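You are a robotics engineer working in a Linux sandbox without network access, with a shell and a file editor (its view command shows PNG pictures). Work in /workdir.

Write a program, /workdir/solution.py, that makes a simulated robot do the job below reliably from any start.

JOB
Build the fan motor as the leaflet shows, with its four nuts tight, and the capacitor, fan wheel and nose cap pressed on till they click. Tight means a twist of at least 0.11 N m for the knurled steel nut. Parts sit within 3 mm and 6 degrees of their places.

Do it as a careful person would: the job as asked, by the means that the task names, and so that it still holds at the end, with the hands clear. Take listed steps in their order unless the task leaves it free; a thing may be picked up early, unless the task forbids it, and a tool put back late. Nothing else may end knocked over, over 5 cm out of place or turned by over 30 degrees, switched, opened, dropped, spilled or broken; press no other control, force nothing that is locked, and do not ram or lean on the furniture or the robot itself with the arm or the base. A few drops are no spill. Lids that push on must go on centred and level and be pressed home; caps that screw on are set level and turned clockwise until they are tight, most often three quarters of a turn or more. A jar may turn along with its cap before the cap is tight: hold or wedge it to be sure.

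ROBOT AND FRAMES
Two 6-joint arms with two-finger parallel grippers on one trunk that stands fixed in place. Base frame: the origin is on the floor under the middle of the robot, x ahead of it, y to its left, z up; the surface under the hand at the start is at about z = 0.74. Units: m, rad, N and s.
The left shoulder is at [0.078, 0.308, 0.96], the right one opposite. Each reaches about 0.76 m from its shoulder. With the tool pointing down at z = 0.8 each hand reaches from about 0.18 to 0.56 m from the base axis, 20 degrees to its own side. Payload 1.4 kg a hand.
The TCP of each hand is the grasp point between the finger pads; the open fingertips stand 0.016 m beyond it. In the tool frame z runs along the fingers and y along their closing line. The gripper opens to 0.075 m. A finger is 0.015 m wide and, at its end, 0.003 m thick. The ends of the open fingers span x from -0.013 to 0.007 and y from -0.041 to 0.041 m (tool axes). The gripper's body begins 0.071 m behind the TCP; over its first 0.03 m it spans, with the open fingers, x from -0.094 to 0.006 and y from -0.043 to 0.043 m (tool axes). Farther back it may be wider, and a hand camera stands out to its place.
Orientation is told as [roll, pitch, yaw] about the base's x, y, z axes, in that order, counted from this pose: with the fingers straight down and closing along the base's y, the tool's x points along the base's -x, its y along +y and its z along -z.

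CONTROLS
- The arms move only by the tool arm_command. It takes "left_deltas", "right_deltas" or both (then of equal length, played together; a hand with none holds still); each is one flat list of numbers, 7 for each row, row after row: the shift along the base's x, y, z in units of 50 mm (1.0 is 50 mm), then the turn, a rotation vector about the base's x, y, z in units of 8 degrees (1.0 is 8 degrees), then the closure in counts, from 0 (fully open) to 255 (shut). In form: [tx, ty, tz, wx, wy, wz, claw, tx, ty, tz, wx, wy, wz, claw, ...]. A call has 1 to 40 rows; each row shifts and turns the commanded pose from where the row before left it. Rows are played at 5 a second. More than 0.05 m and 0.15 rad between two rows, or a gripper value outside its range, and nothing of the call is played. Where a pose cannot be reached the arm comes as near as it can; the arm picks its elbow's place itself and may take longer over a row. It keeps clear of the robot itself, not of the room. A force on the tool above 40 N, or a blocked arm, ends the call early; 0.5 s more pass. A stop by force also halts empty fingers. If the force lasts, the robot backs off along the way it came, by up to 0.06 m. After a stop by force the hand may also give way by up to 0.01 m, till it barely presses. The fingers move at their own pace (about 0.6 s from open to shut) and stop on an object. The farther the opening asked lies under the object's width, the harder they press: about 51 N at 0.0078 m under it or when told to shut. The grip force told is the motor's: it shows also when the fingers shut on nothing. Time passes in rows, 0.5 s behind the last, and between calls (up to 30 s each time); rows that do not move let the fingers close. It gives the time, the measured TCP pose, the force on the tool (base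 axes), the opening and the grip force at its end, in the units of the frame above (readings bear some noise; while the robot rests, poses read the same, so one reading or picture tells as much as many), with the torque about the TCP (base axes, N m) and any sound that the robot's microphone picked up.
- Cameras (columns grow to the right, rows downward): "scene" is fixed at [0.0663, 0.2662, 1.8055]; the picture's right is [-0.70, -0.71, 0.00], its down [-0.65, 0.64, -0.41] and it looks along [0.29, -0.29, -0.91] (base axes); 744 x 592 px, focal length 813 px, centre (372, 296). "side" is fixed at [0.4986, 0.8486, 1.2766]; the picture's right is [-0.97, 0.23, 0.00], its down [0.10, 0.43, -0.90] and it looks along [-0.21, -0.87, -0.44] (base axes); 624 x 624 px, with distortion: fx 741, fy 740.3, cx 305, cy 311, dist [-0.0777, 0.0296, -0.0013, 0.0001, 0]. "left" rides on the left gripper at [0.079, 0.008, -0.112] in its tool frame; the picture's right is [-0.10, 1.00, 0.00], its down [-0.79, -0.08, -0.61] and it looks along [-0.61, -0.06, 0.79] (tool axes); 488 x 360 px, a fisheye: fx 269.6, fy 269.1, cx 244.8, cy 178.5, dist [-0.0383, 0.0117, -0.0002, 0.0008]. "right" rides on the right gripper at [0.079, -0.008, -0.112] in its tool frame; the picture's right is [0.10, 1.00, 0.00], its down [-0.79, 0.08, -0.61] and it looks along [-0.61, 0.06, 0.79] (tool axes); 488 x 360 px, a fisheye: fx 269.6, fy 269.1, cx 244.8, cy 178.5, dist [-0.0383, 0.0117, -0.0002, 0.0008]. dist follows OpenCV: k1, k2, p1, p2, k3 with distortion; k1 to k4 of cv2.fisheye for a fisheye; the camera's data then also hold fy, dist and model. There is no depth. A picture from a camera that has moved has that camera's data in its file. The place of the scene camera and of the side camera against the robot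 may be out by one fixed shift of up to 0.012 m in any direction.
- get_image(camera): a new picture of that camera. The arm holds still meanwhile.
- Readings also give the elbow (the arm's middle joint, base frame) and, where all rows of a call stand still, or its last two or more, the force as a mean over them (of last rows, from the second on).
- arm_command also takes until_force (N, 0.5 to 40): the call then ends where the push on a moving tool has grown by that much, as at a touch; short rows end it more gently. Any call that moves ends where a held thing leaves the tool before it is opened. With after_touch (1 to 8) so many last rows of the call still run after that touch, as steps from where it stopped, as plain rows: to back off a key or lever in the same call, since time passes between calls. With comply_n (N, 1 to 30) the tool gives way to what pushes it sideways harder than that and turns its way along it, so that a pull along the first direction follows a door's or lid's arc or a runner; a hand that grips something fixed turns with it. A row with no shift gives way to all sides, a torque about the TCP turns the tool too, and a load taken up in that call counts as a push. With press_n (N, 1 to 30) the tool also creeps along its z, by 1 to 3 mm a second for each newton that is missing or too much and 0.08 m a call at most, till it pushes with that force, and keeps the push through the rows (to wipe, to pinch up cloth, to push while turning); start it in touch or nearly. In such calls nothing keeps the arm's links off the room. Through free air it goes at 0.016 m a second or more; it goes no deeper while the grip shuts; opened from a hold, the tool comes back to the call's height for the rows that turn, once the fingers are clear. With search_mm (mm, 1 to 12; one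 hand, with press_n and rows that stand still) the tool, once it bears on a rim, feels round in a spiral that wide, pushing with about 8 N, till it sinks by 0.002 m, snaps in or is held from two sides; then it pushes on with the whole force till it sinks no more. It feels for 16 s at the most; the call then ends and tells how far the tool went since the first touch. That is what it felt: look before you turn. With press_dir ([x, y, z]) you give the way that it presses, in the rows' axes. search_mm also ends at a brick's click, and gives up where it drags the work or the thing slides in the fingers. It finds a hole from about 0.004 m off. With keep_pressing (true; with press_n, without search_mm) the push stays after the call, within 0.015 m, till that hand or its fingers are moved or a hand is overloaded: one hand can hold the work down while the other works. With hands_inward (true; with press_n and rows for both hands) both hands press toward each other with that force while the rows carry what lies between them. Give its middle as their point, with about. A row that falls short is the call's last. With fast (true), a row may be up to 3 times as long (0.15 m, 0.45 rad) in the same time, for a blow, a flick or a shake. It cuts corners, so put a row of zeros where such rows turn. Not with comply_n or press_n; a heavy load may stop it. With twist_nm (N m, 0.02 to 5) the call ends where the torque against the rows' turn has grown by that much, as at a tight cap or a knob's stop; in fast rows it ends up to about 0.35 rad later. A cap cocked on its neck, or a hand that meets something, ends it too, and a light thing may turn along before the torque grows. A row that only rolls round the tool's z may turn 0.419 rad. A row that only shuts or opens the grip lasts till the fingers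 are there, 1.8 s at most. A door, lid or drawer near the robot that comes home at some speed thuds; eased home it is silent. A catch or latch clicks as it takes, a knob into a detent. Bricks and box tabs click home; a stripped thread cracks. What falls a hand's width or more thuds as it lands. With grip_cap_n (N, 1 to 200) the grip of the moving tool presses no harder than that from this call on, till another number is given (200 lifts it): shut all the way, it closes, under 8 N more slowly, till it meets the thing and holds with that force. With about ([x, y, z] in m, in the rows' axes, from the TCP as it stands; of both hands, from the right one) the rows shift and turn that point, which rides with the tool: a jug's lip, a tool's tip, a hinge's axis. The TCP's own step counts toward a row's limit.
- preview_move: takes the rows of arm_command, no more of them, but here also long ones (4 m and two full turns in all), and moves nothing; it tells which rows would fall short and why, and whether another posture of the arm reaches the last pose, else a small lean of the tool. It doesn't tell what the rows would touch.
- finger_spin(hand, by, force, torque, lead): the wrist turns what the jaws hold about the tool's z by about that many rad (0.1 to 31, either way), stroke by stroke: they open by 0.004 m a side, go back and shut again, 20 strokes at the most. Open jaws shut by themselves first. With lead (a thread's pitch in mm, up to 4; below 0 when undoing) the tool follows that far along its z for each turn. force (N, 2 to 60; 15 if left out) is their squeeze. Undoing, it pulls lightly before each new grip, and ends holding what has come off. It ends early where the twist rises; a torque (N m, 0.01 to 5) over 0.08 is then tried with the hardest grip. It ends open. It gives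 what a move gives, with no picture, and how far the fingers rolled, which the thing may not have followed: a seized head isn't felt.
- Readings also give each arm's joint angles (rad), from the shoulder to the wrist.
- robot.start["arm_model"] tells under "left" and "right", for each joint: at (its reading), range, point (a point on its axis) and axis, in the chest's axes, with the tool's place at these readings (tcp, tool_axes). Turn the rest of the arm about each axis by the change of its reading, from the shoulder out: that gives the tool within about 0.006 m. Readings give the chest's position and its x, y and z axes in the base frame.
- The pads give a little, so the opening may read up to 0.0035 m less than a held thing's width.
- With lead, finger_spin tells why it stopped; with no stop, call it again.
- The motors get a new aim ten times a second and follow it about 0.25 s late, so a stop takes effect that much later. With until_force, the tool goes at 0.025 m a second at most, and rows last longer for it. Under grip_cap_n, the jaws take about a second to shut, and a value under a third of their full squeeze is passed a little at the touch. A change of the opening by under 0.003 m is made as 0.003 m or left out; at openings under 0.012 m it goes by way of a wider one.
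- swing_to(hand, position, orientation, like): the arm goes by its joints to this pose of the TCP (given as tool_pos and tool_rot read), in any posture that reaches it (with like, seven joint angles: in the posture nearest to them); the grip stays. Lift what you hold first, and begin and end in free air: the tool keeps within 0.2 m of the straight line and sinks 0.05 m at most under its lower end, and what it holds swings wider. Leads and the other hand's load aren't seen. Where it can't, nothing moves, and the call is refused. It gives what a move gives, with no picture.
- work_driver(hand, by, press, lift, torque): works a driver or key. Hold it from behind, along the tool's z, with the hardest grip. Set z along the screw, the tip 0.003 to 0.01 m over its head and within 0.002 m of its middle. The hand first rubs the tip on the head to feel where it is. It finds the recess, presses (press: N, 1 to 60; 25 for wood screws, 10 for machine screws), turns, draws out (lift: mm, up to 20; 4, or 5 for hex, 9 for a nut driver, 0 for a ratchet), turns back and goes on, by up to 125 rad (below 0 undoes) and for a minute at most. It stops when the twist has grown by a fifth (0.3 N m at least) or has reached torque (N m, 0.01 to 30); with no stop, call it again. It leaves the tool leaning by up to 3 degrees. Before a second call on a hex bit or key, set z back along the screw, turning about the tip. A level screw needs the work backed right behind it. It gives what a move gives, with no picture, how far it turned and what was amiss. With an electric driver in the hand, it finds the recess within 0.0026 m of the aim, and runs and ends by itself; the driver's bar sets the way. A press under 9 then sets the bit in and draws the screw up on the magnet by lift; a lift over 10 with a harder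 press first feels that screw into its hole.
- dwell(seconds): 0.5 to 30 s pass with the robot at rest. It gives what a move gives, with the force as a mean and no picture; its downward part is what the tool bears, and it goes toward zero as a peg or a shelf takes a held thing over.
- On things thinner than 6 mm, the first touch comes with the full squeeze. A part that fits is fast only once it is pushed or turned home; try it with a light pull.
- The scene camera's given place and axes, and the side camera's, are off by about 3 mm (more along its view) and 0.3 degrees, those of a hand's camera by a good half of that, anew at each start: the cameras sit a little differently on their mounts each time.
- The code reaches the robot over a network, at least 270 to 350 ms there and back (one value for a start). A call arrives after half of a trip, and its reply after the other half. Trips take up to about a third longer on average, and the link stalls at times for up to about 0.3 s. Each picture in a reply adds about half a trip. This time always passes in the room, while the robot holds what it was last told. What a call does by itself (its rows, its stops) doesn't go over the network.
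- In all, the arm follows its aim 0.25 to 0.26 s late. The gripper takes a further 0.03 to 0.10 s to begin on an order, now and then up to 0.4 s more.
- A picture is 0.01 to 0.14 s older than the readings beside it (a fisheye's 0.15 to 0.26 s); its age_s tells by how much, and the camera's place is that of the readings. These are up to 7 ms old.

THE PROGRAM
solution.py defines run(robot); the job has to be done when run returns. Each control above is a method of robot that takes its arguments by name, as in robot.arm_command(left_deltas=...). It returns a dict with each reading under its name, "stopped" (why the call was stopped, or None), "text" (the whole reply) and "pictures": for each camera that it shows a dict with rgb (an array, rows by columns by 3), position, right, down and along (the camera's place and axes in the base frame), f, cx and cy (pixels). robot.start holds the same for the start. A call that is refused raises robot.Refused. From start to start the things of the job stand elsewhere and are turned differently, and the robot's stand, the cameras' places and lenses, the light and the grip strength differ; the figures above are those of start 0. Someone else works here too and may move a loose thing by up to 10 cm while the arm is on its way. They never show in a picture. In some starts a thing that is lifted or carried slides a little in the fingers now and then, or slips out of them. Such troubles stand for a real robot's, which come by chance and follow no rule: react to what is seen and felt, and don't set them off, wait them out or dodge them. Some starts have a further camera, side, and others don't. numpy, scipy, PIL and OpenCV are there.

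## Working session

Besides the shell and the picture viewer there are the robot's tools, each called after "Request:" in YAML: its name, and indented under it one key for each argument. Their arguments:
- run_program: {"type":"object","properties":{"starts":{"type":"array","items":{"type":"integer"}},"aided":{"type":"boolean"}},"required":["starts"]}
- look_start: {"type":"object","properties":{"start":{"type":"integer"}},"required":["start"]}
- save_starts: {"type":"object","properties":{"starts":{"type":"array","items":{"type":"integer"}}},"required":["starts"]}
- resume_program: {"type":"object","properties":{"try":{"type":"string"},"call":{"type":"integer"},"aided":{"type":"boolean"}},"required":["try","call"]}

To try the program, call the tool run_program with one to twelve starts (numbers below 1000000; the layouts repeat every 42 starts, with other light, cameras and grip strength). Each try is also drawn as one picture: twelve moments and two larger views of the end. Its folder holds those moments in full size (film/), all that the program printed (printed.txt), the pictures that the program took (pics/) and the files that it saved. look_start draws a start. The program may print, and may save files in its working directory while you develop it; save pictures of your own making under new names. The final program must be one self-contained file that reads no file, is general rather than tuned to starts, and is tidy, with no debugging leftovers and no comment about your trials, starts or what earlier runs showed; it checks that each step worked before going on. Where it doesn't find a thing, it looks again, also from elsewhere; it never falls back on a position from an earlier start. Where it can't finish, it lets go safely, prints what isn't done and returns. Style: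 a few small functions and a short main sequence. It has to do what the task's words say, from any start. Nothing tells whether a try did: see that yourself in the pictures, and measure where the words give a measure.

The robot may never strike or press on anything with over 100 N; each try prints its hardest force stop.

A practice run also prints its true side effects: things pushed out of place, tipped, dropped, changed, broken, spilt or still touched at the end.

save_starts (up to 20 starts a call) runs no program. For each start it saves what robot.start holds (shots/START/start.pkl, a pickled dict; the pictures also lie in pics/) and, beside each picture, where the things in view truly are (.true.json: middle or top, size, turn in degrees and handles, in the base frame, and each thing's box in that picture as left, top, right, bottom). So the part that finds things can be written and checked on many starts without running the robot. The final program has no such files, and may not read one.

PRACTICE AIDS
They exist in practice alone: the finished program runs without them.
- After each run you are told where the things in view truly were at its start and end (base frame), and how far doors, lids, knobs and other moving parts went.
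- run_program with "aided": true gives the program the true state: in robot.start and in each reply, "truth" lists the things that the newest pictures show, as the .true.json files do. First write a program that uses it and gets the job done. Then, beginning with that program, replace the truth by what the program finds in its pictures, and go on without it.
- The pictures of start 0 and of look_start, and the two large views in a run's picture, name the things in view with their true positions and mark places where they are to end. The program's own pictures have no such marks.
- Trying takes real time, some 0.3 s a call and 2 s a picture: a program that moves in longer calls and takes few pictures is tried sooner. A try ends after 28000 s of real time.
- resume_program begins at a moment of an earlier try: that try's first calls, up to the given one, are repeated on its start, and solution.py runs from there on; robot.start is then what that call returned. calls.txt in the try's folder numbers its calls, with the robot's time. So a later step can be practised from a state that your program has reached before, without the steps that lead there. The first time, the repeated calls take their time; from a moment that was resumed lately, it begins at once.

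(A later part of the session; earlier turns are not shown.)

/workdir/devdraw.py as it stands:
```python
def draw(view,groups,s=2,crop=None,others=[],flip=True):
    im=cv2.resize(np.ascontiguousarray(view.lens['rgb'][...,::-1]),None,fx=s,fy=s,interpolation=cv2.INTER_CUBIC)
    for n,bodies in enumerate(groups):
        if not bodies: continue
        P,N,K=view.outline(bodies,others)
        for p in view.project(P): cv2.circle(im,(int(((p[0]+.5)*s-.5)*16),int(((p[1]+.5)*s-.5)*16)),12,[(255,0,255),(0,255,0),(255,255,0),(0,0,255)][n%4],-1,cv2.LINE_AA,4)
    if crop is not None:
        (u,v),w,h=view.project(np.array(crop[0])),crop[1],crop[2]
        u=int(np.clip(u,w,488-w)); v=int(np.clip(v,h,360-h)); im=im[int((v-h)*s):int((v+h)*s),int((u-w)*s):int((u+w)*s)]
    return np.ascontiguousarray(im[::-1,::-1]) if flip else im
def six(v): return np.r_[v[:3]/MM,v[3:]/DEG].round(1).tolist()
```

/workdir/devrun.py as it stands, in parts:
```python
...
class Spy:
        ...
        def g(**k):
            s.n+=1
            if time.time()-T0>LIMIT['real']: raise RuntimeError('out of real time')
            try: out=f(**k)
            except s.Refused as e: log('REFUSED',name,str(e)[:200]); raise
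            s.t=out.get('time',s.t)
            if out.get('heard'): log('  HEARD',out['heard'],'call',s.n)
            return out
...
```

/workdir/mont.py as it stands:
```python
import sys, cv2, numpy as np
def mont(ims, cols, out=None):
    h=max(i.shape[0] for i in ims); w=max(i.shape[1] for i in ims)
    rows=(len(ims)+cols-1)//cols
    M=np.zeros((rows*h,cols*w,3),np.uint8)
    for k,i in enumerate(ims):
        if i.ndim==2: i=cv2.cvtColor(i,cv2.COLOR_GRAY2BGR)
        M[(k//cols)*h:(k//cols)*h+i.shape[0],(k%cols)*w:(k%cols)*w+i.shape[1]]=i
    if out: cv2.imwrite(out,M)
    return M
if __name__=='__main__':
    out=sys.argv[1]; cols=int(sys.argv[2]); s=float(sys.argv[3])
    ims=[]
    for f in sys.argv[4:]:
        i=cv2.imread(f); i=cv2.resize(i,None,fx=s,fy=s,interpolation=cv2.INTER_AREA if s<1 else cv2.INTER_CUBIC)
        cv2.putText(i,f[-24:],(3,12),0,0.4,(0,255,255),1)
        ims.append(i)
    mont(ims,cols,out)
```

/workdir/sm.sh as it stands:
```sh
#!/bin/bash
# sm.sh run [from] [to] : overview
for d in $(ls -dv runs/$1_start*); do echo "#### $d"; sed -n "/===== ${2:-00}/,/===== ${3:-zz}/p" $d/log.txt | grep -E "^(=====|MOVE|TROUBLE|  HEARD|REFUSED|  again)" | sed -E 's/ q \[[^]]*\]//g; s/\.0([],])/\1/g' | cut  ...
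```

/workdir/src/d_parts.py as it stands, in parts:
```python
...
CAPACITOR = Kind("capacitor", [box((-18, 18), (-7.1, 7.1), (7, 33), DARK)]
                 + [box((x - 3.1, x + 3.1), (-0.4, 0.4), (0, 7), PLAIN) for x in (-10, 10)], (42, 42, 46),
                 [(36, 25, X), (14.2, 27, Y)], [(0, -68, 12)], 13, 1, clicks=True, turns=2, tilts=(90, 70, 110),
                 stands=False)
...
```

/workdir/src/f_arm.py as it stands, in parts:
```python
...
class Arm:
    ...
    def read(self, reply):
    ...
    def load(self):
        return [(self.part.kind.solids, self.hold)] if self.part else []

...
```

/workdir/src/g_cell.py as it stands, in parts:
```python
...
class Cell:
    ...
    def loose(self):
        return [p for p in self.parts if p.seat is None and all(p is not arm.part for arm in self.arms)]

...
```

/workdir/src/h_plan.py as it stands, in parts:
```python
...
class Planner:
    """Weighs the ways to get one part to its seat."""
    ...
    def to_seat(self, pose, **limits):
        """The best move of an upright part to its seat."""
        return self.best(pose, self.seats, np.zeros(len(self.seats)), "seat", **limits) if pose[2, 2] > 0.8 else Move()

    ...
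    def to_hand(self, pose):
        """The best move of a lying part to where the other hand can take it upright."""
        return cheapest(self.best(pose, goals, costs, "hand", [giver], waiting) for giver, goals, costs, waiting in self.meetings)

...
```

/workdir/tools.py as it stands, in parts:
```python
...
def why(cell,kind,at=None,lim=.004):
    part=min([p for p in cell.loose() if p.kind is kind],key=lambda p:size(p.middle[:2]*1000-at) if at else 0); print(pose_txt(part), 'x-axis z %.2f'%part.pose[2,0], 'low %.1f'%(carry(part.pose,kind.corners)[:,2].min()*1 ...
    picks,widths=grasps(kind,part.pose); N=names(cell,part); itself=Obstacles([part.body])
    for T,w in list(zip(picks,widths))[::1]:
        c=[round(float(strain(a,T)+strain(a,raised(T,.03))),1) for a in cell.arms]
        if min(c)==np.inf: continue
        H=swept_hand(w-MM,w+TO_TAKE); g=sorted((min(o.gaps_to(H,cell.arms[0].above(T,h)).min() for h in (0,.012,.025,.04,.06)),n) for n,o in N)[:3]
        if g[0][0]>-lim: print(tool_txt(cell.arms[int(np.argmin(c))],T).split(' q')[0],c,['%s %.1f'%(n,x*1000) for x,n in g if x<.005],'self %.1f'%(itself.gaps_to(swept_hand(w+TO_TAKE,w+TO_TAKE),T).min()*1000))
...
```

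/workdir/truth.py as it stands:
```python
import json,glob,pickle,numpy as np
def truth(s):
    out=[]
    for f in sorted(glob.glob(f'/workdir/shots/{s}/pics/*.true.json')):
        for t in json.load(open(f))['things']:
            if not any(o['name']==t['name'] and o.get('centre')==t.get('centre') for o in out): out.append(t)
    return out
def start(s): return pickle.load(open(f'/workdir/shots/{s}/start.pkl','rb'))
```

Request:
run_program:
  starts: [144,226,516,258]

```text
start 144: the program ran to its end; ended at 409 s after 167 calls; force stops 0; side effects: none; picture: runs/033_start144/film.png
truly, at the start (base frame, m): bronze bush middle [0.488, 0.034, 0.759], turned 70.0 degrees; oil felt ring middle [0.379, 0.08, 0.762], turned -90.0 degrees; wound motor core middle [0.464, 0.166, 0.769], turned -12.0 degrees; motor rotor middle [0.416, 0.143, 0.768], turned -118.0 degrees; red shaft collar middle [0.476, -0.047, 0.757], turned 58.0 degrees; black stud sleeve middle [0.413, 0.261, 0.76], turned -178.0 degrees; black stud sleeve middle [0.385, 0.193, 0.76], turned 21.0 degrees; black stud sleeve middle [0.353, 0.139, 0.76], turned 177.0 degrees; black stud sleeve middle [0.254, 0.051, 0.76], turned 127.0 degrees; bearing plate middle [0.449, -0.23, 0.769], turned -90.0 degrees; knurled steel nut middle [0.305, -0.225, 0.758], turned -107.0 degrees; knurled steel nut middle [0.217, -0.465, 0.758], turned -129.0 degrees; knurled steel nut middle [0.435, -0.316, 0.758], turned -114.0 degrees; knurled steel nut middle [0.256, -0.484, 0.747], turned 177.0 degrees; black run capacitor middle [0.188, -0.065, 0.756], turned -180.0 degrees; teal fan wheel middle [0.405, -0.449, 0.764], turned 30.0 degrees
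truly, at the end (base frame, m): bronze bush middle [0.389, -0.06, 0.769], turned 70.0 degrees; oil felt ring middle [0.389, -0.06, 0.772], turned -91.0 degrees; wound motor core middle [0.389, -0.06, 0.796], turned -90.0 degrees; motor rotor middle [0.388, -0.06, 0.825], turned 154.0 degrees; red shaft collar middle [0.476, -0.047, 0.757], turned 58.0 degrees; black stud sleeve middle [0.413, 0.261, 0.76], turned -177.0 degrees; black stud sleeve middle [0.385, 0.193, 0.76], turned 21.0 degrees; black stud sleeve middle [0.353, 0.139, 0.76], turned 177.0 degrees; black stud sleeve middle [0.254, 0.051, 0.76], turned 127.0 degrees; bearing plate middle [0.449, -0.23, 0.769], turned -90.0 degrees; knurled steel nut middle [0.305, -0.225, 0.758], turned -107.0 degrees; knurled steel nut middle [0.217, -0.465, 0.758], turned -129.0 degrees; knurled steel nut middle [0.435, -0.316, 0.758], turned -114.0 degrees; knurled steel nut middle [0.256, -0.484, 0.747], turned 177.0 degrees; black run capacitor middle [0.188, -0.065, 0.756], turned -180.0 degrees; teal fan wheel middle [0.405, -0.449, 0.764], turned 30.0 degrees
trying again: the capacitor is not where it was
trying again: no hand can take the capacitor to its place
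trying again: no hand can take the capacitor to its place
trying again: no hand can take the capacitor to its place
FAILED 01capacitor RuntimeError('too many troubles')
done

start 226: the program ran to its end; ended at 567 s after 203 calls; force stops 0; side effects: none; picture: runs/033_start226/film.png
truly, at the start (base frame, m): bronze bush middle [0.303, -0.045, 0.759], turned -147.0 degrees; oil felt ring middle [0.379, 0.08, 0.762], turned -90.0 degrees; wound motor core middle [0.466, 0.151, 0.769], turned -71.0 degrees; motor rotor middle [0.256, -0.047, 0.813], turned 79.0 degrees; red shaft collar middle [0.355, 0.039, 0.757], turned 10.0 degrees; black stud sleeve middle [0.449, 0.266, 0.76], turned 45.0 degrees; black stud sleeve middle [0.366, 0.181, 0.76], turned 3.0 degrees; black stud sleeve middle [0.277, 0.088, 0.76], turned 162.0 degrees; black stud sleeve middle [0.334, -0.195, 0.76], turned 176.0 degrees; bearing plate middle [0.449, -0.23, 0.769], turned -90.0 degrees; knurled steel nut middle [0.296, -0.216, 0.758], turned -22.0 degrees; knurled steel nut middle [0.184, -0.423, 0.747], turned -132.0 degrees; knurled steel nut middle [0.29, -0.348, 0.758], turned -154.0 degrees; knurled steel nut middle [0.245, -0.416, 0.758], turned 3.0 degrees; black run capacitor middle [0.183, 0.068, 0.754], turned -180.0 degrees; teal fan wheel middle [0.399, -0.377, 0.77], turned -90.0 degrees
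truly, at the end (base frame, m): bronze bush middle [0.388, -0.06, 0.769], turned -165.0 degrees; oil felt ring middle [0.388, -0.06, 0.772], turned -90.0 degrees; wound motor core middle [0.387, -0.06, 0.796], turned -90.0 degrees; motor rotor middle [0.251, -0.052, 0.768], turned 135.0 degrees; red shaft collar middle [0.355, 0.039, 0.757], turned 10.0 degrees; black stud sleeve middle [0.449, 0.266, 0.76], turned 45.0 degrees; black stud sleeve middle [0.366, 0.181, 0.76], turned 3.0 degrees; black stud sleeve middle [0.277, 0.088, 0.76], turned 162.0 degrees; black stud sleeve middle [0.334, -0.195, 0.76], turned 176.0 degrees; bearing plate middle [0.449, -0.23, 0.769], turned -90.0 degrees; knurled steel nut middle [0.296, -0.216, 0.758], turned -22.0 degrees; knurled steel nut middle [0.184, -0.423, 0.747], turned -132.0 degrees; knurled steel nut middle [0.29, -0.348, 0.758], turned -154.0 degrees; knurled steel nut middle [0.245, -0.416, 0.758], turned 3.0 degrees; black run capacitor middle [0.183, 0.068, 0.754], turned -180.0 degrees; teal fan wheel middle [0.399, -0.377, 0.77], turned -90.0 degrees
trying again: the bronze bush is not where it was
trying again: no hand can take the capacitor to its place
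trying again: no hand can take the capacitor to its place
trying again: no hand can take the capacitor to its place
trying again: no hand can take the capacitor to its place
FAILED 01capacitor RuntimeError('too many troubles')
trying again: the right arm fell short
trying again: no hand can take the rotor to its place
trying again: no hand can take the rotor to its place
trying again: no hand can take the rotor to its place
FAILED 04rotor RuntimeError('too many troubles')

start 516: the program ran to its end; ended at 463 s after 222 calls; force stops 0; side effects: none; picture: runs/033_start516/film.png
truly, at the start (base frame, m): bronze bush middle [0.641, 0.106, 0.759], turned -165.0 degrees; oil felt ring middle [0.529, 0.08, 0.762], turned -90.0 degrees; wound motor core middle [0.597, 0.219, 0.769], turned -112.0 degrees; motor rotor middle [0.418, 0.121, 0.813], turned 31.0 degrees; red shaft collar middle [0.628, 0.048, 0.757], turned 66.0 degrees; black stud sleeve middle [0.554, 0.301, 0.76], turned 28.0 degrees; black stud sleeve middle [0.382, 0.017, 0.76], turned 20.0 degrees; black stud sleeve middle [0.433, -0.038, 0.76], turned 35.0 degrees; black stud sleeve middle [0.419, 0.025, 0.76], turned 18.0 degrees; bearing plate middle [0.599, -0.23, 0.769], turned -90.0 degrees; knurled steel nut middle [0.35, -0.141, 0.758], turned 51.0 degrees; knurled steel nut middle [0.35, -0.284, 0.758], turned -62.0 degrees; knurled steel nut middle [0.374, -0.338, 0.758], turned 79.0 degrees; knurled steel nut middle [0.443, -0.451, 0.758], turned 141.0 degrees; black run capacitor middle [0.499, -0.215, 0.769], turned -90.0 degrees; teal fan wheel middle [0.554, -0.442, 0.764], turned 86.0 degrees
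truly, at the end (base frame, m): bronze bush middle [0.539, -0.06, 0.769], turned 150.0 degrees; oil felt ring middle [0.538, -0.06, 0.772], turned -91.0 degrees; wound motor core middle [0.538, -0.061, 0.796], turned -90.0 degrees; motor rotor middle [0.539, -0.06, 0.825], turned 17.0 degrees; red shaft collar middle [0.628, 0.048, 0.757], turned 66.0 degrees; black stud sleeve middle [0.554, 0.301, 0.76], turned 28.0 degrees; black stud sleeve middle [0.382, 0.017, 0.76], turned 20.0 degrees; black stud sleeve middle [0.433, -0.038, 0.76], turned 35.0 degrees; black stud sleeve middle [0.419, 0.025, 0.76], turned 18.0 degrees; bearing plate middle [0.599, -0.23, 0.769], turned -90.0 degrees; knurled steel nut middle [0.35, -0.141, 0.758], turned 51.0 degrees; knurled steel nut middle [0.35, -0.284, 0.758], turned -62.0 degrees; knurled steel nut middle [0.374, -0.338, 0.758], turned 79.0 degrees; knurled steel nut middle [0.443, -0.451, 0.758], turned 141.0 degrees; black run capacitor middle [0.54, -0.128, 0.78], turned -90.0 degrees; teal fan wheel middle [0.555, -0.442, 0.764], turned 86.0 degrees
done

start 258: the program ran to its end; ended at 783 s after 289 calls; force stops 0; side effects: none; picture: runs/033_start258/film.png
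truly, at the start (base frame, m): bronze bush middle [0.522, 0.063, 0.759], turned 116.0 degrees; oil felt ring middle [0.429, 0.13, 0.762], turned -90.0 degrees; wound motor core middle [0.484, 0.24, 0.769], turned -90.0 degrees; motor rotor middle [0.383, 0.201, 0.813], turned -90.0 degrees; red shaft collar middle [0.539, -0.025, 0.757], turned -148.0 degrees; black stud sleeve middle [0.546, 0.307, 0.76], turned -18.0 degrees; black stud sleeve middle [0.297, 0.017, 0.76], turned 37.0 degrees; black stud sleeve middle [0.311, 0.135, 0.76], turned 75.0 degrees; black stud sleeve middle [0.445, 0.169, 0.76], turned 5.0 degrees; bearing plate middle [0.499, -0.18, 0.769], turned -90.0 degrees; knurled steel nut middle [0.319, -0.161, 0.758], turned -45.0 degrees; knurled steel nut middle [0.266, -0.44, 0.747], turned 164.0 degrees; knurled steel nut middle [0.404, -0.302, 0.758], turned -178.0 degrees; knurled steel nut middle [0.325, -0.415, 0.758], turned -122.0 degrees; black run capacitor middle [0.237, -0.14, 0.756], turned 180.0 degrees; teal fan wheel middle [0.428, -0.433, 0.762], turned -87.0 degrees
truly, at the end (base frame, m): bronze bush middle [0.439, -0.009, 0.769], turned 88.0 degrees; oil felt ring middle [0.425, 0.138, 0.761], turned -80.0 degrees; wound motor core middle [0.439, -0.009, 0.796], turned -90.0 degrees; motor rotor middle [0.439, -0.009, 0.825], turned -121.0 degrees; red shaft collar middle [0.539, -0.025, 0.757], turned -148.0 degrees; black stud sleeve middle [0.546, 0.307, 0.76], turned -18.0 degrees; black stud sleeve middle [0.297, 0.017, 0.76], turned 37.0 degrees; black stud sleeve middle [0.311, 0.135, 0.76], turned 75.0 degrees; black stud sleeve middle [0.445, 0.169, 0.76], turned 5.0 degrees; bearing plate middle [0.499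, -0.18, 0.769], turned -90.0 degrees; knurled steel nut middle [0.319, -0.161, 0.758], turned -45.0 degrees; knurled steel nut middle [0.266, -0.44, 0.747], turned 164.0 degrees; knurled steel nut middle [0.404, -0.302, 0.758], turned -178.0 degrees; knurled steel nut middle [0.325, -0.415, 0.758], turned -122.0 degrees; black run capacitor middle [0.289, -0.071, 0.758], turned -21.0 degrees; teal fan wheel middle [0.428, -0.434, 0.762], turned -87.0 degrees
trying again: no hand can take the capacitor to its place
trying again: no hand can take the capacitor to its place
trying again: no hand can take the capacitor to its place
trying again: no hand can take the capacitor to its place
FAILED 01capacitor RuntimeError('too many troubles')
trying again: the left arm stopped in row 1 (left hand): the held thing left the tool; the commanded pose is now the measured one
trying again: the felt ring is not where it was
trying again: the fingers missed the felt ring
trying again: the left arm stopped in row 1 (left hand): the held thing left the tool; the commanded pose is now the measured one
FAILED 02ring RuntimeError('too many troubles')
done
```

```bash
cd /workdir && W=220 ./sm.sh 033; grep -h "found capac\|ends capac" runs/033_start*/log.txt
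```

```text
#### runs/033_start144
===== 00bush
MOVE seat 3.6 bronze bush at [99, 94, 10] tilt 0 yaw 0 right head 44 lean 20 -> right head 44 lean 19 
===== 01capacitor
MOVE mat 22.8 capacitor at [-203, -5, 2] tilt 54 yaw 90 right head 0 lean 5 -> right head 90 lean -30 capacitor at [-150, -80, 7] tilt 90 yaw 180
TROUBLE the capacitor is not where it was call 57
  again capacitor at [-203, -5, 0] tilt 51 yaw 90 q 0.53
TROUBLE no hand can take the capacitor to its place call 63
TROUBLE no hand can take the capacitor to its place call 65
TROUBLE no hand can take the capacitor to its place call 67
===== 02ring
MOVE seat 10.5 felt ring at [-10, 140, 10] tilt 0 yaw 0 right head -44 lean -25 -> right head -45 lean -25 
===== 03core
MOVE seat 2.2 core at [75, 226, 18] tilt 0 yaw 78 left head -11 lean 20 -> left head -89 lean 19 
===== 04rotor
MOVE hand 4.3 rotor at [1, 216, 17] tilt 89 yaw 61 left head -28 lean -10 -> left head -75 lean 77 rotor at [-18, 66, 107] tilt 2 yaw 14
MOVE seat 1.5 rotor at [-17, 71, 105] tilt 3 yaw 16 right head 31 lean 20 -> right head 44 lean 18 
#### runs/033_start226
===== 00bush
MOVE seat 8.5 bronze bush at [-86, 15, 10] tilt 0 yaw 0 right head 0 lean 15 -> right head 45 lean 14 
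TROUBLE the bronze bush is not where it was call 31
  again bronze bush at [-116, 103, 10] tilt 0 yaw 0 q 0.60
MOVE seat 3.8 bronze bush at [-116, 103, 10] tilt 0 yaw 0 right head 60 lean 20 -> right head 44 lean 19 
===== 01capacitor
TROUBLE no hand can take the capacitor to its place call 61
TROUBLE no hand can take the capacitor to its place call 63
TROUBLE no hand can take the capacitor to its place call 65
TROUBLE no hand can take the capacitor to its place call 67
===== 02ring
MOVE seat 11.0 felt ring at [-10, 140, 10] tilt 1 yaw 0 right head -45 lean -25 -> right head -45 lean -25 
===== 03core
MOVE seat 2.3 core at [77, 211, 18] tilt 0 yaw 19 left head -70 lean 20 -> left head -89 lean 20 
===== 04rotor
MOVE seat 1.4 rotor at [-133, 13, 33] tilt 0 yaw 0 right head 44 lean 20 -> right head 30 lean 19 
TROUBLE the right arm fell short call 183
  again rotor at [-230, -11, 5] tilt 89 yaw 0 q 0.30
TROUBLE no hand can take the rotor to its place call 199
TROUBLE no hand can take the rotor to its place call 201
TROUBLE no hand can take the rotor to its place call 203
#### runs/033_start258
===== 00bush
MOVE seat 3.5 bronze bush at [83, 73, 10] tilt 0 yaw 0 left head -15 lean 20 -> left head -45 lean 19 
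===== 01capacitor
MOVE mat 21.9 capacitor at [-204, -129, 3] tilt 113 yaw -109 right head -19 lean -5 -> right head -45 lean -28 capacitor at [-150, -60, 7] tilt 90 yaw -135
  again capacitor at [-151, -59, 6] tilt 88 yaw -135 q 0.55
TROUBLE no hand can take the capacitor to its place call 79
TROUBLE no hand can take the capacitor to its place call 81
TROUBLE no hand can take the capacitor to its place call 83
TROUBLE no hand can take the capacitor to its place call 85
===== 02ring
MOVE seat 11.9 felt ring at [-10, 140, 10] tilt 0 yaw 0 left head -135 lean -25 -> left head -134 lean -24 
TROUBLE the left arm stopped in row 1 (left hand): the held thing left the tool; the commanded pose is now the measured one call 96
  again none q 0.55
MOVE seat 15.9 felt ring at [-15, 144, 10] tilt 1 yaw 0 left head -14 lean 40 -> left head -44 lean 38 
TROUBLE the felt ring is not where it was call 159
  again none q 0.60
MOVE seat 16.4 felt ring at [-15, 144, 11] tilt 3 yaw 0 left head 0 lean 40 -> left head -44 lean 37 
TROUBLE the fingers missed the felt ring call 199
  again felt ring at [-12, 146, 6] tilt 6 yaw 0 q 0.55
MOVE seat 16.1 felt ring at [-12, 146, 6] tilt 6 yaw 0 left head -59 lean -15 -> left head -134 lean -21 
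TROUBLE the left arm stopped in row 1 (left hand): the held thing left the tool; the commanded pose is now the measured one call 213
===== 03core
  again felt ring at [-14, 148, 7] tilt 5 yaw 0 q 0.55
MOVE seat 2.6 core at [44, 250, 18] tilt 0 yaw 0 left head -89 lean 20 -> left head -89 lean 20 
===== 04rotor
MOVE seat 1.0 rotor at [-56, 210, 34] tilt 0 yaw 0 left head -15 lean 20 -> left head -45 lean 19 
#### runs/033_start516
===== 00bush
MOVE seat 11.5 bronze bush at [102, 166, 10] tilt 0 yaw 0 left head -14 lean 35 -> left head -60 lean 34 
===== 01capacitor
MOVE seat 1.2 capacitor at [-40, -155, 22] tilt 0 yaw -1 right head -1 lean 20 -> right head 0 lean 20 
  HEARD snap call 87
===== 02ring
MOVE seat 13.6 felt ring at [-10, 140, 10] tilt 1 yaw 0 left head -45 lean 40 -> left head -44 lean 39 
===== 03core
MOVE mat 13.5 core at [57, 279, 18] tilt 0 yaw -22 left head 7 lean 35 -> left head -45 lean 35 core at [-130, -140, 18] tilt 0 yaw -75
  again core at [-130, -140, 18] tilt 0 yaw 104 q 0.61
MOVE seat 3.5 core at [-130, -140, 18] tilt 0 yaw 104 right head 14 lean 30 -> right head 90 lean 30 
===== 04rotor
MOVE seat 1.6 rotor at [-121, 181, 33] tilt 0 yaw 0 right head 45 lean 25 -> right head 30 lean 24 
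  ends capacitor 0.58 47.3 | 0.42 42.3
  found capacitor at [-203.0, -5.0, 2.0] tilt 54 yaw 90 q 0.58
  ends capacitor 0.53 25.6 | 0.33 15.3
  ends capacitor 0.52 33.4 | 0.43 42.4
  found capacitor at [-209.0, 129.0, 2.0] tilt 109 yaw 90 q 0.43
  ends capacitor 0.54 71.0 | 0.44 43.4
  found capacitor at [-204.0, -129.0, 3.0] tilt 113 yaw -109 q 0.54
  ends capacitor 0.32 13.7 | 0.22 4.3
  ends capacitor 0.31 14.2 | 0.21 3.1
  ends capacitor 0.54 34.1 | 0.43 23.5
  ends capacitor 0.65 85.0 | 0.48 61.3
  found capacitor at [-152.0, -59.0, 7.0] tilt 88 yaw -135 q 0.65
  ends capacitor 0.70 87.5 | 0.56 63.0
  found capacitor at [-152.0, -59.0, 7.0] tilt 89 yaw -135 q 0.70
  ends capacitor 0.70 87.4 | 0.56 64.3
  found capacitor at [-151.0, -59.0, 7.0] tilt 90 yaw -135 q 0.70
  found capacitor at [-40.0, -155.0, 22.0] tilt 0 yaw -1 q 0.46
  ends capacitor 0.42 17.2 | 0.26 6.5
  ends capacitor 0.44 19.8 | 0.24 4.9
```

```bash
cd /workdir && sed -n '/===== 02ring/,/===== 03core/p' runs/033_start258/log.txt | cut -c1-200 | grep -v "found\|ends" | head -120; sed -n '/===== 04rotor/,$p' runs/033_start226/log.txt | cut -c1-200 | grep -v "found\|ends" | head -50
```

```text
===== 02ring
MOVE seat 11.9 felt ring at [-10.0, 140.0, 10.0] tilt 0 yaw 0 left head -135 lean -25 q [-0.7, 0.7, 0.3, 0.5, 0.4, 1.6] -> left head -134 lean -24 q [-0.9, 1.1, -0.5, 1.1, 0.4, 1.4] 
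   look q 0.58 n 650 [1.8, 0.4, 0.1, -0.3, -0.1, -0.1]
  refit felt ring q 0.71 n 90 [-0.0, 0.3, 0.0, -0.0, 0.0, -0.4]
   settle [0.4, -0.4, 1.1] lead [-0.   0.2  0.  -0.2  0.3  0.3]
   look q 0.60 n 644 [0.5, 0.8, -0.0, -0.1, -0.0, 0.2]
  refit felt ring q 0.72 n 101 [-0.1, -0.1, 0.0, -0.0, 0.0, -0.1]
   settle [-0.2, -0.3, 0.4] lead [-0.   0.1  0.1 -0.3  0.3  0.4]
TROUBLE the left arm stopped in row 1 (left hand): the held thing left the tool; the commanded pose is now the measured one call 96
CHECKPOINT trouble96 call 96 t 292.5 real 512 cpu 159
   look q 0.61 n 868 [0.7, 0.9, -0.2, -0.0, -0.1, 0.1]
   look q 0.49 n 559 [0.2, -1.6, -0.2, 0.0, -0.2, -0.2]
  again none q 0.55
   look q 0.60 n 245 [-1.0, 1.4, 0.3, 0.3, 0.2, 0.1]
   look q 0.52 n 624 [-0.1, 0.3, 0.1, -0.2, 0.0, 0.1]
   look q 0.51 n 581 [-0.2, -2.0, -0.4, 0.1, -0.1, -0.1]
   look q 0.56 n 722 [-0.4, 0.8, 0.4, -0.0, -0.1, 0.0]
   look q 0.51 n 617 [0.4, -0.0, -0.3, 0.1, 0.0, -0.0]
   look q 0.53 n 910 [0.8, 0.0, -0.3, -0.2, -0.1, -0.1]
   look q 0.51 n 984 [0.7, 0.5, 0.1, 0.0, -0.0, -0.1]
   look q 0.51 n 526 [-0.5, 0.7, -0.2, -0.1, 0.0, 0.1]
   look q 0.52 n 540 [0.1, 0.8, -0.3, -0.0, -0.0, 0.2]
   look q 0.57 n 378 [0.5, 2.3, -0.2, -0.2, 0.2, 0.3]
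   look q 0.38 n 145 [0.3, -0.4, 0.2, -0.1, -0.1, -0.1]
   look q 0.44 n 95 [-0.1, -0.3, -0.1, -0.0, -0.0, -0.2]
CHECKPOINT survey129 call 129 t 373.7 real 640 cpu 198
   look q 0.47 n 362 [-0.1, -0.8, -1.0, 0.2, -0.1, -0.2]
   look q 0.61 n 286 [-0.3, -2.3, 1.3, 0.1, -0.0, -0.5]
   look q 0.59 n 910 [0.7, 0.5, -0.4, -0.0, -0.1, 0.1]
   look q 0.59 n 736 [-0.2, -0.7, -0.3, -0.1, 0.0, -0.1]
   look q 0.58 n 600 [1.0, 0.2, -0.2, 0.1, 0.0, 0.1]
   look q 0.58 n 1000 [-0.5, -0.4, -0.6, 0.0, -0.0, -0.2]
   look q 0.47 n 786 [0.4, -0.1, -0.2, -0.0, -0.1, 0.1]
   look q 0.55 n 768 [-0.8, -1.0, 0.5, 0.1, -0.1, -0.2]
   look q 0.46 n 468 [-0.9, -0.5, 0.3, -0.3, 0.1, -0.0]
   look q 0.47 n 584 [0.4, -1.3, 0.2, 0.1, 0.0, -0.2]
   look q 0.48 n 594 [-0.1, -0.9, -0.2, 0.1, -0.0, -0.1]
   look q 0.46 n 489 [-0.3, -1.2, -0.1, -0.0, 0.0, -0.1]
CHECKPOINT survey155 call 155 t 456.7 real 716 cpu 222
MOVE seat 15.9 felt ring at [-15.0, 144.0, 10.0] tilt 1 yaw 0 left head -14 lean 40 q [-0.5, 0.5, 0.8, -0.3, 0.1, -0.2] -> left head -44 lean 38 q [-0.7, 0.7, 0.3, -0.1, -0.1, 0.1] 
   look q 0.41 n 796 [-0.8, 2.0, -1.6, -0.1, 0.1, 0.2]
  refit felt ring q 0.29 n 92 [-0.9, 0.8, -0.0, -0.0, -0.0, 0.2]
TROUBLE the felt ring is not where it was call 159
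CHECKPOINT trouble159 call 159 t 497.4 real 808 cpu 288
   look q 0.61 n 858 [0.7, 0.8, -0.3, -0.1, -0.0, 0.2]
   look q 0.51 n 580 [-0.1, -1.0, 0.1, 0.0, -0.1, -0.1]
  again none q 0.60
   look q 0.59 n 578 [-1.2, 0.5, -0.2, 0.1, 0.2, 0.0]
   look q 0.57 n 599 [0.2, -0.5, -0.3, -0.0, 0.1, -0.0]
   look q 0.56 n 832 [0.2, -0.1, -0.1, 0.0, -0.0, 0.1]
   look q 0.62 n 512 [-0.8, -0.7, -0.2, 0.0, 0.2, -0.1]
   look q 0.58 n 627 [-0.3, 0.1, 0.0, 0.0, -0.1, -0.0]
   look q 0.58 n 988 [-0.2, -1.0, -0.3, 0.1, -0.1, -0.2]
   look q 0.51 n 942 [0.0, 1.1, -0.3, 0.0, 0.0, 0.1]
   look q 0.51 n 458 [-0.3, 0.4, -0.3, 0.1, 0.0, 0.1]
   look q 0.52 n 546 [-0.9, 0.0, 0.1, 0.0, 0.2, 0.0]
   look q 0.51 n 790 [-0.1, -0.7, 0.1, 0.1, 0.0, -0.1]
   look q 0.51 n 259 [0.9, 2.0, -0.5, -0.1, -0.2, 0.2]
   look q 0.42 n 208 [0.1, -0.6, 0.1, -0.1, -0.0, 0.3]
CHECKPOINT survey190 call 190 t 557.5 real 908 cpu 321
MOVE seat 16.4 felt ring at [-15.0, 144.0, 11.0] tilt 3 yaw 0 left head 0 lean 40 q [-0.5, 0.5, 0.7, -0.3, 0.3, -0.4] -> left head -44 lean 37 q [-0.7, 0.7, 0.3, -0.0, -0.1, 0.1] 
   look q 0.48 n 843 [-0.5, 1.1, -0.9, 0.0, 0.1, 0.1]
  refit felt ring q 0.31 n 93 [-0.5, 0.1, -0.0, -0.0, 0.0, -0.2]
   settle [-0.4, 0.8, 0.0] lead [ 0.   0.1  0.  -0.2  0.1 -0.3]
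   look q 0.49 n 799 [-0.4, -0.2, -0.3, 0.0, 0.0, -0.1]
  refit felt ring q 0.29 n 95 [-1.6, 0.0, -0.1, 0.0, 0.0, -0.4]
   settle [0.1, -0.5, -0.2] lead [ 0.   0.2  0.  -0.3  0.1 -0.3]
  gap 27.4 force 0.7
TROUBLE the fingers missed the felt ring call 199
CHECKPOINT trouble199 call 199 t 606.0 real 1008 cpu 394
   look q 0.61 n 857 [0.7, 1.0, 0.2, -0.1, -0.1, 0.2]
   look q 0.50 n 554 [-0.0, -1.7, -0.1, 0.0, -0.2, -0.2]
  again felt ring at [-12.0, 146.0, 6.0] tilt 6 yaw 0 q 0.55
MOVE seat 16.1 felt ring at [-12.0, 146.0, 6.0] tilt 6 yaw 0 left head -59 lean -15 q [-0.5, 1.1, -0.5, 1.2, 0.1, 0.5] -> left head -134 lean -21 q [-0.9, 1.1, -0.5, 1.0, 0.4, 1.4] 
   look q 0.57 n 271 [-0.0, -0.6, -0.4, 0.2, -0.1, -0.2]
  refit felt ring q 0.60 n 91 [-0.8, 0.2, 0.1, -0.0, -0.0, -0.7]
   settle [-0.2, 0.0, -0.4] lead [-0.1  0.4 -0.3  0.1  0.1 -0. ]
   look q 0.58 n 226 [-0.4, -0.8, 0.2, 0.1, -0.1, -0.2]
  refit felt ring q 0.55 n 104 [0.2, 0.3, 0.0, -0.0, -0.0, -0.1]
   settle [-0.4, -0.3, -0.2] lead [-0.2  0.2 -0.1 -0.1  0.2  0.1]
TROUBLE the left arm stopped in row 1 (left hand): the held thing left the tool; the commanded pose is now the measured one call 213
CHECKPOINT trouble213 call 213 t 659.8 real 1117 cpu 458
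FAILED Traceback (most recent call last):
  File "solution.py", line 1506, in install
    advance(cell, kind, seat)
    ~~~~~~~^^^^^^^^^^^^^^^^^^
  File "solution.py", line 1489, in advance
    pick(cell, part, move)
    ~~~~^^^^^^^^^^^^^^^^^^
  File "solution.py", line 1255, in pick
    take(cell, part, move)
    ~~~~^^^^^^^^^^^^^^^^^^
  File "solution.py", line 1238, in take
    arm.go(opening=move.width - MM if kind is FELT else 0)
    ~~~~~~^^^^^^^^^^^^^^^^^^^^^^^^^^^^^^^^^^^^^^^^^^^^^^^^
  File "solution.py", line 778, in go
    self.play([self.aim] * (opening is not None) + self.aims_through(stops, speed))
    ~~~~~~~~~^^^^^^^^^^^^^^^^^^^^^^^^^^^^^^^^^^^^^^^^^^^^^^^^^^^^^^^^^^^^^^^^^^^^^^
  File "solution.py", line 743, in play
    raise Trouble("the %s arm %s" % (self.side, stop))
<run_path>.Trouble: the left arm stopped in row 1 (left hand): the held thing left the tool; the commanded pose is now the measured one

During handling of the above exception, another exception occurred:

Traceback (most recent call last):
  File "solution.py", line 1618, in go_on
    try: install(cell,kind,kind.seats[k])
         ~~~~~~~^^^^^^^^^^^^^^^^^^^^^^^^^
  File "solution.py", line 1509, in install
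    log_trouble(cell,trouble)
    ~~~~~~~~~~~^^^^^^^^^^^^^^
  File "solution.py", line 1594, in log_trouble
    if LIMIT['troubles']<0: raise RuntimeError('too many troubles')
                            ^^^^^^^^^^^^^^^^^^^^^^^^^^^^^^^^^^^^^^^
RuntimeError: too many troubles

CHECKPOINT fail call 213 t 659.8 real 1117 cpu 458
CHECKPOINT 02ring call 218 t 665.8 real 1124 cpu 458
===== 03core
===== 04rotor
MOVE seat 1.4 rotor at [-133.0, 13.0, 33.0] tilt 0 yaw 0 right head 44 lean 20 q [0.9, 0.2, 0.6, 0.5, 0.0, 0.0] -> right head 30 lean 19 q [0.6, 0.5, 0.1, 0.7, 0.0, 0.0] 
   look q 0.54 n 962 [-0.5, -0.0, -0.8, -0.2, -0.2, 0.0]
  refit rotor q 0.62 n 106 [0.2, -0.5, -0.1, 0.1, -0.0, -0.4]
   settle [0.4, 0.2, 0.1] lead [-0.1  0.2  0.1 -0.4 -0.1  0.2]
   look q 0.48 n 933 [-0.9, 0.2, -1.1, -0.1, -0.1, 0.0]
  refit rotor q 0.59 n 143 [0.4, 0.4, -0.0, 0.0, 0.0, 0.2]
   settle [-0.2, 0.1, 0.4] lead [-0.   0.2 -0.  -0.2 -0.1  0.1]
  gap 6.8 force 57.7
   look q 0.47 n 934 [0.2, -0.0, -0.4, -0.1, -0.1, -0.2]
  refit rotor q 0.47 n 123 [-0.0, 0.2, 0.5, -1.0, 0.9, 0.1]
  hold off plan [0.6, 0.1, -1.2, -0.1, 1.4, -0.4]
   look q 0.50 n 936 [-0.6, 0.3, -0.3, 0.0, -0.1, 0.0]
  watch firm 0.12 n 93 [0.1, -0.0, 0.1, -0.1, 0.0, 0.0] slid 0.16 [1.1, 1.1, 2.3, -1.5, 1.6, -0.6]
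   look q 0.61 n 861 [-0.9, 0.8, -0.1, 0.2, -0.0, 0.1]
   motor q 0.54 n 438 [-0.2, 0.1, -0.0, -0.0, 0.0, 0.0] [0.1, -0.3, -0.0, -0.0, 0.0, 0.0]
  watch firm 0.16 n 90 [0.0, -0.1, -0.1, 0.2, -0.1, -0.0] slid 0.22 [1.5, 0.8, 1.3, 0.0, 0.0, 0.0]
   settle [0.6, -0.2, 0.4] lead [ 0.   0.1 -0.1 -0.4  0.1 -0.1]
   look q 0.62 n 892 [-0.9, 1.3, -0.1, 0.1, -0.0, 0.2]
   motor q 0.55 n 465 [-0.1, 0.1, -0.0, -0.0, 0.0, 0.0] [-0.1, -0.2, -0.0, -0.0, 0.0, 0.0]
  watch firm 0.22 n 91 [0.0, -0.0, -0.0, 0.1, -0.0, -0.0] slid 0.23 [-0.6, -0.4, -0.4, -2.0, 3.6, -0.9]
   settle [0.6, 0.4, 0.5] lead [-0.1  0.   0.1 -0.7  0.3 -0.3]
  hover [0. 0.] [-0.6, -0.5, 53.5, -0.0, -0.0, -0.2]
  sink to 46.0 [0.5, -0.1, 46.7, 0.0, -0.1, -0.2] [1.1 0.2 0.2]
  sink to 40.7 [0.3, -0.7, 41.2, 0.1, -0.2, -0.2] [1.  1.1 0.3]
  sink to 35.2 [0.4, 0.1, 35.8, 0.0, 0.1, 0.1] [-0.8  0.3  0. ]
  sink to 29.8 [0.4, -0.4, 31.2, 0.1, -0.0, -0.0] [2.4 2.8 5.4]
  sink to 24.8 [3.1, 1.7, 30.2, 0.3, -0.5, 0.1] [ 0.  -0.5 10.9]
  rubbed      [3.0, 3.3, 30.0, 0.5, -0.7, 0.3] [ 2.4  0.7 11.8]
  rubbed      [3.4, 3.0, 30.3, 0.6, -0.8, 0.3] [ 1.9  1.  10.9]
   look q 0.61 n 845 [-0.3, 1.1, 0.6, 0.1, -0.0, 0.1]
   motor q 0.54 n 434 [0.0, 0.1, 0.0, -0.0, 0.0, -0.0] [-0.2, -0.1, -0.0, -0.0, 0.0, 0.1]
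  watch firm 0.16 n 93 [0.1, -0.1, 0.1, 0.2, 0.0, 0.0] slid 0.24 [0.2, -0.0, 0.9, -0.6, 1.3, -0.7]
   settle [-4.3, -2.3, -3.3] lead [-0.1  0.5  0.4  1.   0.5  0.2]
   look q 0.59 n 816 [-1.0, -0.6, -1.3, -0.2, 0.3, 0.0]
   motor q 0.48 n 405 [-0.1, -0.1, -0.0, 0.0, 0.0, 0.0] [-0.2, 0.0, -0.0, -0.0, 0.0, 0.0]
  watch firm 0.18 n 94 [-0.1, 0.2, 0.0, -0.2, -0.2, -0.0] slid 0.24 [0.6, 0.3, 1.1, -0.7, 1.3, -0.0]
   settle [-5.6, -2.1, -3.0] lead [-0.   0.8  0.7  3.2  0.9  0.4]
  hover [-1.  0.] [7.5, 3.1, 57.1, 0.6, -1.2, -0.1]
  sink to 46.0 [15.3, 8.6, 52.8, 1.5, -3.0, 0.1] [ 1.6  0.5 18.9]
  rubbed      [17.5, 10.4, 51.9, 1.7, -3.0, -0.0] [ 4.6  1.6 17.5]
  rubbed      [17.9, 10.9, 51.8, 1.9, -3.1, -0.1] [ 5.5  1.6 17.5]
   look q 0.57 n 713 [-3.3, -0.7, -0.8, -0.3, 0.3, 0.3]
   motor q 0.45 n 347 [-0.5, -0.3, -0.0, -0.0, -0.0, 0.1] [-0.3, -0.0, -0.0, -0.0, 0.0, 0.0]
  watch firm 0.15 n 90 [0.0, -0.1, -0.1, 0.1, 0.0, 0.0] slid 0.22 [-0.4, -0.2, -0.7, -3.7, 6.7, -1.0]
   settle [-0.2, -0.6, -1.6] lead [-0.1  0.8  1.   4.2  1.   0. ]
   look q 0.58 n 849 [-1.5, -0.8, -1.8, -0.3, 0.3, 0.1]
   motor q 0.47 n 419 [-0.2, -0.2, -0.0, 0.0, -0.0, -0.0] [-0.8, -0.3, -0.0, -0.0, 0.0, 0.1]
  watch firm 0.15 n 93 [-0.0, 0.1, 0.2, -0.2, 0.1, 0.0] slid 0.23 [0.6, 0.3, 0.3, -2.1, 3.9, -1.8]
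   settle [-0.7, -0.8, -1.1] lead [-0.1  1.1  0.9  4.5  1.  -0.2]
```

View /workdir/runs/033_start258/s_02ring.jpg

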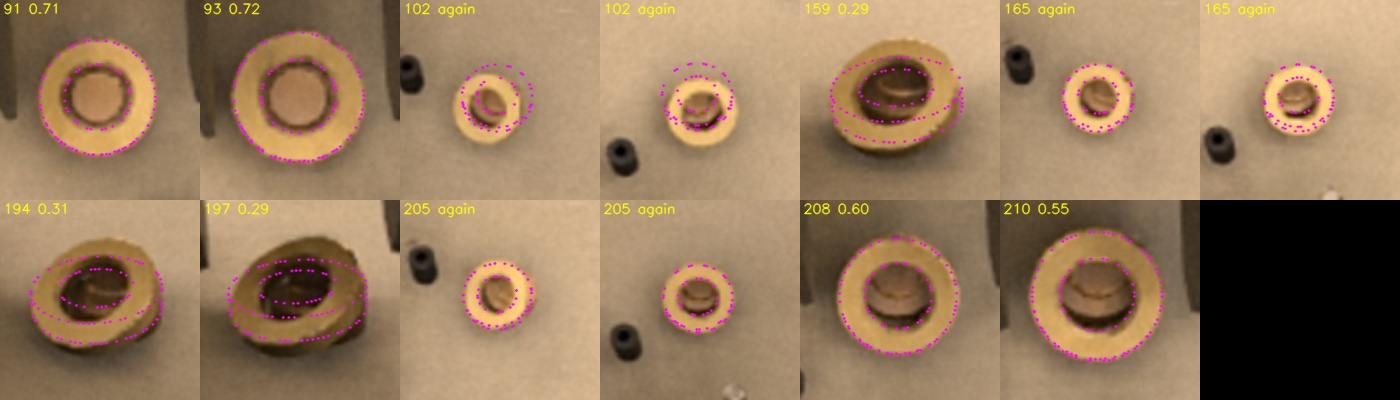

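View /workdir/runs/033_start226/s_04rotor.jpg

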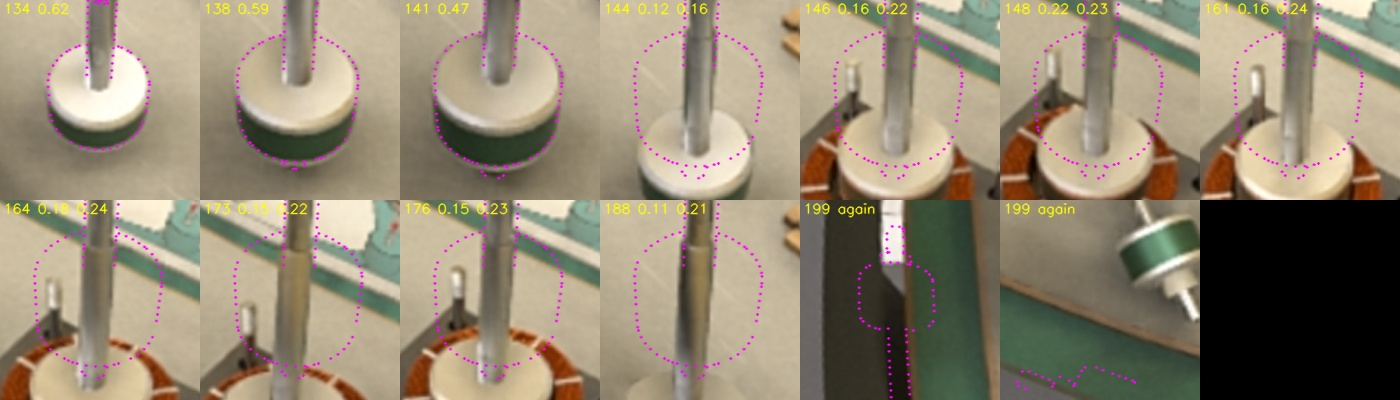

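```bash
cd /workdir && ls runs/033_start226/pics | sed -n 1,400p | grep png | tr '\n' ' ' | cut -c1-1500; echo; sed -n 130,185p runs/033_start226/calls.txt | tr '\n' ';'; grep -n "CHECKPOINT" runs/033_start226/log.txt
```

```text
000_left.png 000_right.png 000_scene.png 000_side.png 008_left.png 010_left.png 013_left.png 015_left.png 020_right.png 022_right.png 025_right.png 027_right.png 030_right.png 032_right.png 035_right.png 037_right.png 042_right.png 047_right.png 049_right.png 053_right.png 055_right.png 059_right.png 062_right.png 065_right.png 067_right.png 069_right.png 073_right.png 077_right.png 094_right.png 096_right.png 100_right.png 103_right.png 105_right.png 107_right.png 109_right.png 116_right.png 120_right.png 125_left.png 128_left.png 131_left.png 134_left.png 136_left.png 140_left.png 152_left.png 157_left.png 162_right.png 166_right.png 169_right.png 172_right.png 174_right.png 177_right.png 191_right.png 194_right.png 204_right.png 207_right.png 220_right.png 230_right.png 232_right.png 

130 360.7 s get_image;131 364.5 s arm_command;132 373.2 s arm_command;133 378.8 s arm_command;134 379.1 s get_image;135 382.9 s arm_command;136 384.8 s arm_command;137 386.6 s arm_command;138 387.1 s get_image;139 389.2 s arm_command;140 390.5 s arm_command;141 390.8 s get_image;142 392.3 s arm_command;143 393.6 s arm_command;144 394.1 s get_image;145 397.9 s arm_command;146 398.3 s get_image;147 400.4 s arm_command;148 400.9 s get_image;149 403.3 s arm_command;150 405.2 s arm_command;151 406.7 s arm_command;152 407.9 s arm_command;153 409.2 s arm_command;154 410.5 s arm_command;155 411.7 s arm_command;156 416.7 s arm_command;157 417.9 s arm_command;158 422.9 s arm_command;159 424.3 s arm_command;160 425.9 s arm_command;161 426.4 s get_image;162 428.5 s arm_command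;163 430.3 s arm_command;164 430.7 s get_image;165 433.1 s arm_command;166 435.0 s arm_command;167 436.6 s arm_command;168 441.6 s arm_command;169 442.9 s arm_command;170 447.9 s arm_command;171 449.1 s arm_command;172 450.4 s arm_command;173 450.7 s get_image;174 453.4 s arm_command;175 455.4 s arm_command;176 455.8 s get_image;177 458.1 s arm_command;178 460.0 s arm_command;179 461.4 s arm_command;180 466.5 s arm_command;181 467.5 s arm_command;182 472.5 s arm_command;183 473.6 s swing_to;184 474.7 s swing_to;185 475.8 s swing_to;50:CHECKPOINT survey28 call 28 t 66.9 real 136 cpu 39
56:CHECKPOINT trouble31 call 31 t 105.8 real 212 cpu 69
96:CHECKPOINT 00bush call 61 t 170.2 real 312 cpu 91
99:CHECKPOINT trouble61 call 61 t 170.2 real 323 cpu 101
101:CHECKPOINT trouble63 call 63 t 183.7 real 346 cpu 115
103:CHECKPOINT trouble65 call 65 t 199.0 real 375 cpu 130
105:CHECKPOINT trouble67 call 67 t 216.8 real 406 cpu 146
130:CHECKPOINT fail call 67 t 216.8 real 406 cpu 146
131:CHECKPOINT 01capacitor call 69 t 234.7 real 421 cpu 146
169:CHECKPOINT 02ring call 97 t 301.2 real 553 cpu 171
211:CHECKPOINT 03core call 130 t 360.4 real 639 cpu 175
269:CHECKPOINT trouble183 call 183 t 473.6 real 854 cpu 183
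280:CHECKPOINT trouble199 call 199 t 501.7 real 982 cpu 264
282:CHECKPOINT trouble201 call 201 t 534.3 real 1059 cpu 325
284:CHECKPOINT trouble203 call 203 t 566.4 real 1140 cpu 389
309:CHECKPOINT fail call 203 t 566.4 real 1140 cpu 389
```

```bash
cd /workdir && cat > t47.py <<'E'
exec(open('dev.py').read())
log=print
for f in ('runs/033_start258/ck_trouble79.pkl','runs/033_start226/ck_trouble61.pkl','runs/033_start144/ck_trouble63.pkl'):
    cell=load(R,f); print('=====',f); part=[p for p in cell.loose() if p.kind is CAPACITOR][0]
    t=time.time(); P=Planner(cell,part,CAPACITOR.seats[0])
    for a in cell.arms: m=P.to_seat(P.seats[0],arms=[a]); print(a.side,m.cost)
    print('meetings',[(g.side,len(goals)) for g,goals,c,w in P.meetings],time.time()-t)
    print(P.to_hand(part.pose).cost)
    why(cell,CAPACITOR,lim=.003)
E
python3 t47.py
```

```text
===== runs/033_start258/ck_trouble79.pkl
left 2.6251661080805855
right 2.117108165099361
meetings [('left', 80), ('left', 80), ('right', 82), ('right', 82)] 0.34362053871154785
inf
capacitor at [-151.0, -59.0, 6.0] tilt 88 yaw -135 x-axis z -0.14 low -3.8
right head 134 lean -10 [inf, 1.7] ['bench0 -1.7', 'trunk 0.4'] self 5.7
right head 134 lean -5 [inf, 1.9] ['bench0 -1.7'] self 5.7
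right head 134 lean 0 [inf, 2.1] ['bench0 -1.7'] self 5.8
right head 134 lean 5 [inf, 1.9] ['bench0 -1.7'] self 5.7
right head 134 lean 10 [inf, 1.6] ['bench0 -1.7'] self 5.6
right head 134 lean 15 [inf, 1.5] ['bench0 -1.7'] self 5.5
right head 134 lean 20 [inf, 1.5] ['bench0 -1.7'] self 5.4
right head 134 lean 25 [inf, 1.8] ['bench0 -1.7'] self 5.4
right head 134 lean 30 [inf, 2.3] ['bench0 -1.7'] self 5.3
right head 134 lean 35 [inf, 3.3] ['bench0 -1.7'] self 5.3
right head 134 lean 40 [inf, 5.4] ['bench0 -1.7'] self 5.3
right head 134 lean 45 [inf, 9.1] ['bench0 -1.7'] self 5.2
right head -45 lean -30 [inf, 1.5] ['bench0 -1.7', 'nut -1.5'] self 5.6
right head -45 lean -25 [inf, 1.1] ['bench0 -1.7'] self 5.6
right head -45 lean -20 [inf, 0.9] ['bench0 -1.7'] self 5.6
right head -45 lean -15 [inf, 1.0] ['bench0 -1.7'] self 5.6
right head -45 lean -10 [4.1, 1.2] ['bench0 -1.7'] self 5.7
left head -45 lean -5 [1.3, 1.6] ['bench0 -1.7'] self 5.7
left head -45 lean 0 [1.4, 1.8] ['bench0 -1.7'] self 5.8
left head -45 lean 5 [1.3, 1.8] ['bench0 -1.7'] self 5.7
left head -45 lean 10 [1.0, 1.6] ['bench0 -1.7'] self 5.6
left head -45 lean 15 [0.8, 1.6] ['bench0 -1.7', 'trunk 1.0'] self 5.5
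===== runs/033_start226/ck_trouble61.pkl
left 2.8055149657983875
right 1.8786828216869353
meetings [('left', 69), ('left', 69), ('right', 88), ('right', 88)] 0.2226858139038086
inf
capacitor at [-209.0, 129.0, 2.0] tilt 109 yaw 90 x-axis z 0.02 low -9.7
left head 0 lean -25 [0.9, 1.2] ['sleeve 1.5', 'bench0 2.5'] self 6.0
left head 0 lean -20 [0.8, 1.1] ['bench0 3.5'] self 6.0
left head 0 lean -15 [0.9, 1.2] ['bench0 4.2'] self 6.0
left head 0 lean -10 [1.3, 1.6] ['bench0 4.2'] self 6.0
left head 0 lean -5 [2.0, 2.3] [] self 6.0
left head 0 lean 0 [2.8, 3.0] ['trunk 3.9'] self 6.0
===== runs/033_start144/ck_trouble63.pkl
left 3.3495945048728997
right 1.9995405685417071
meetings [('left', 90), ('left', 90), ('right', 70), ('right', 70)] 0.2920377254486084
inf
capacitor at [-203.0, -5.0, 0.0] tilt 51 yaw 90 x-axis z 0.02 low -13.5
right head 0 lean -35 [4.4, 1.8] ['bench0 -0.2'] self 6.0
right head 0 lean -30 [2.0, 1.2] ['bench0 -0.1'] self 6.0
right head 0 lean -25 [1.1, 0.8] ['bench0 -0.1'] self 6.0
right head 0 lean -20 [1.0, 0.7] ['bench0 -0.1'] self 6.0
right head 0 lean -15 [1.2, 0.9] ['bench0 -0.3'] self 6.0
right head 0 lean -10 [1.6, 1.3] ['bench0 -0.6'] self 6.0
right head 0 lean -5 [2.2, 2.0] ['bench0 -0.9'] self 6.0
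right head 0 lean 0 [3.0, 2.7] ['bench0 -1.3'] self 6.0
right head 0 lean 5 [2.4, 2.1] ['bench0 -0.3', 'trunk 4.7'] self 6.0
```

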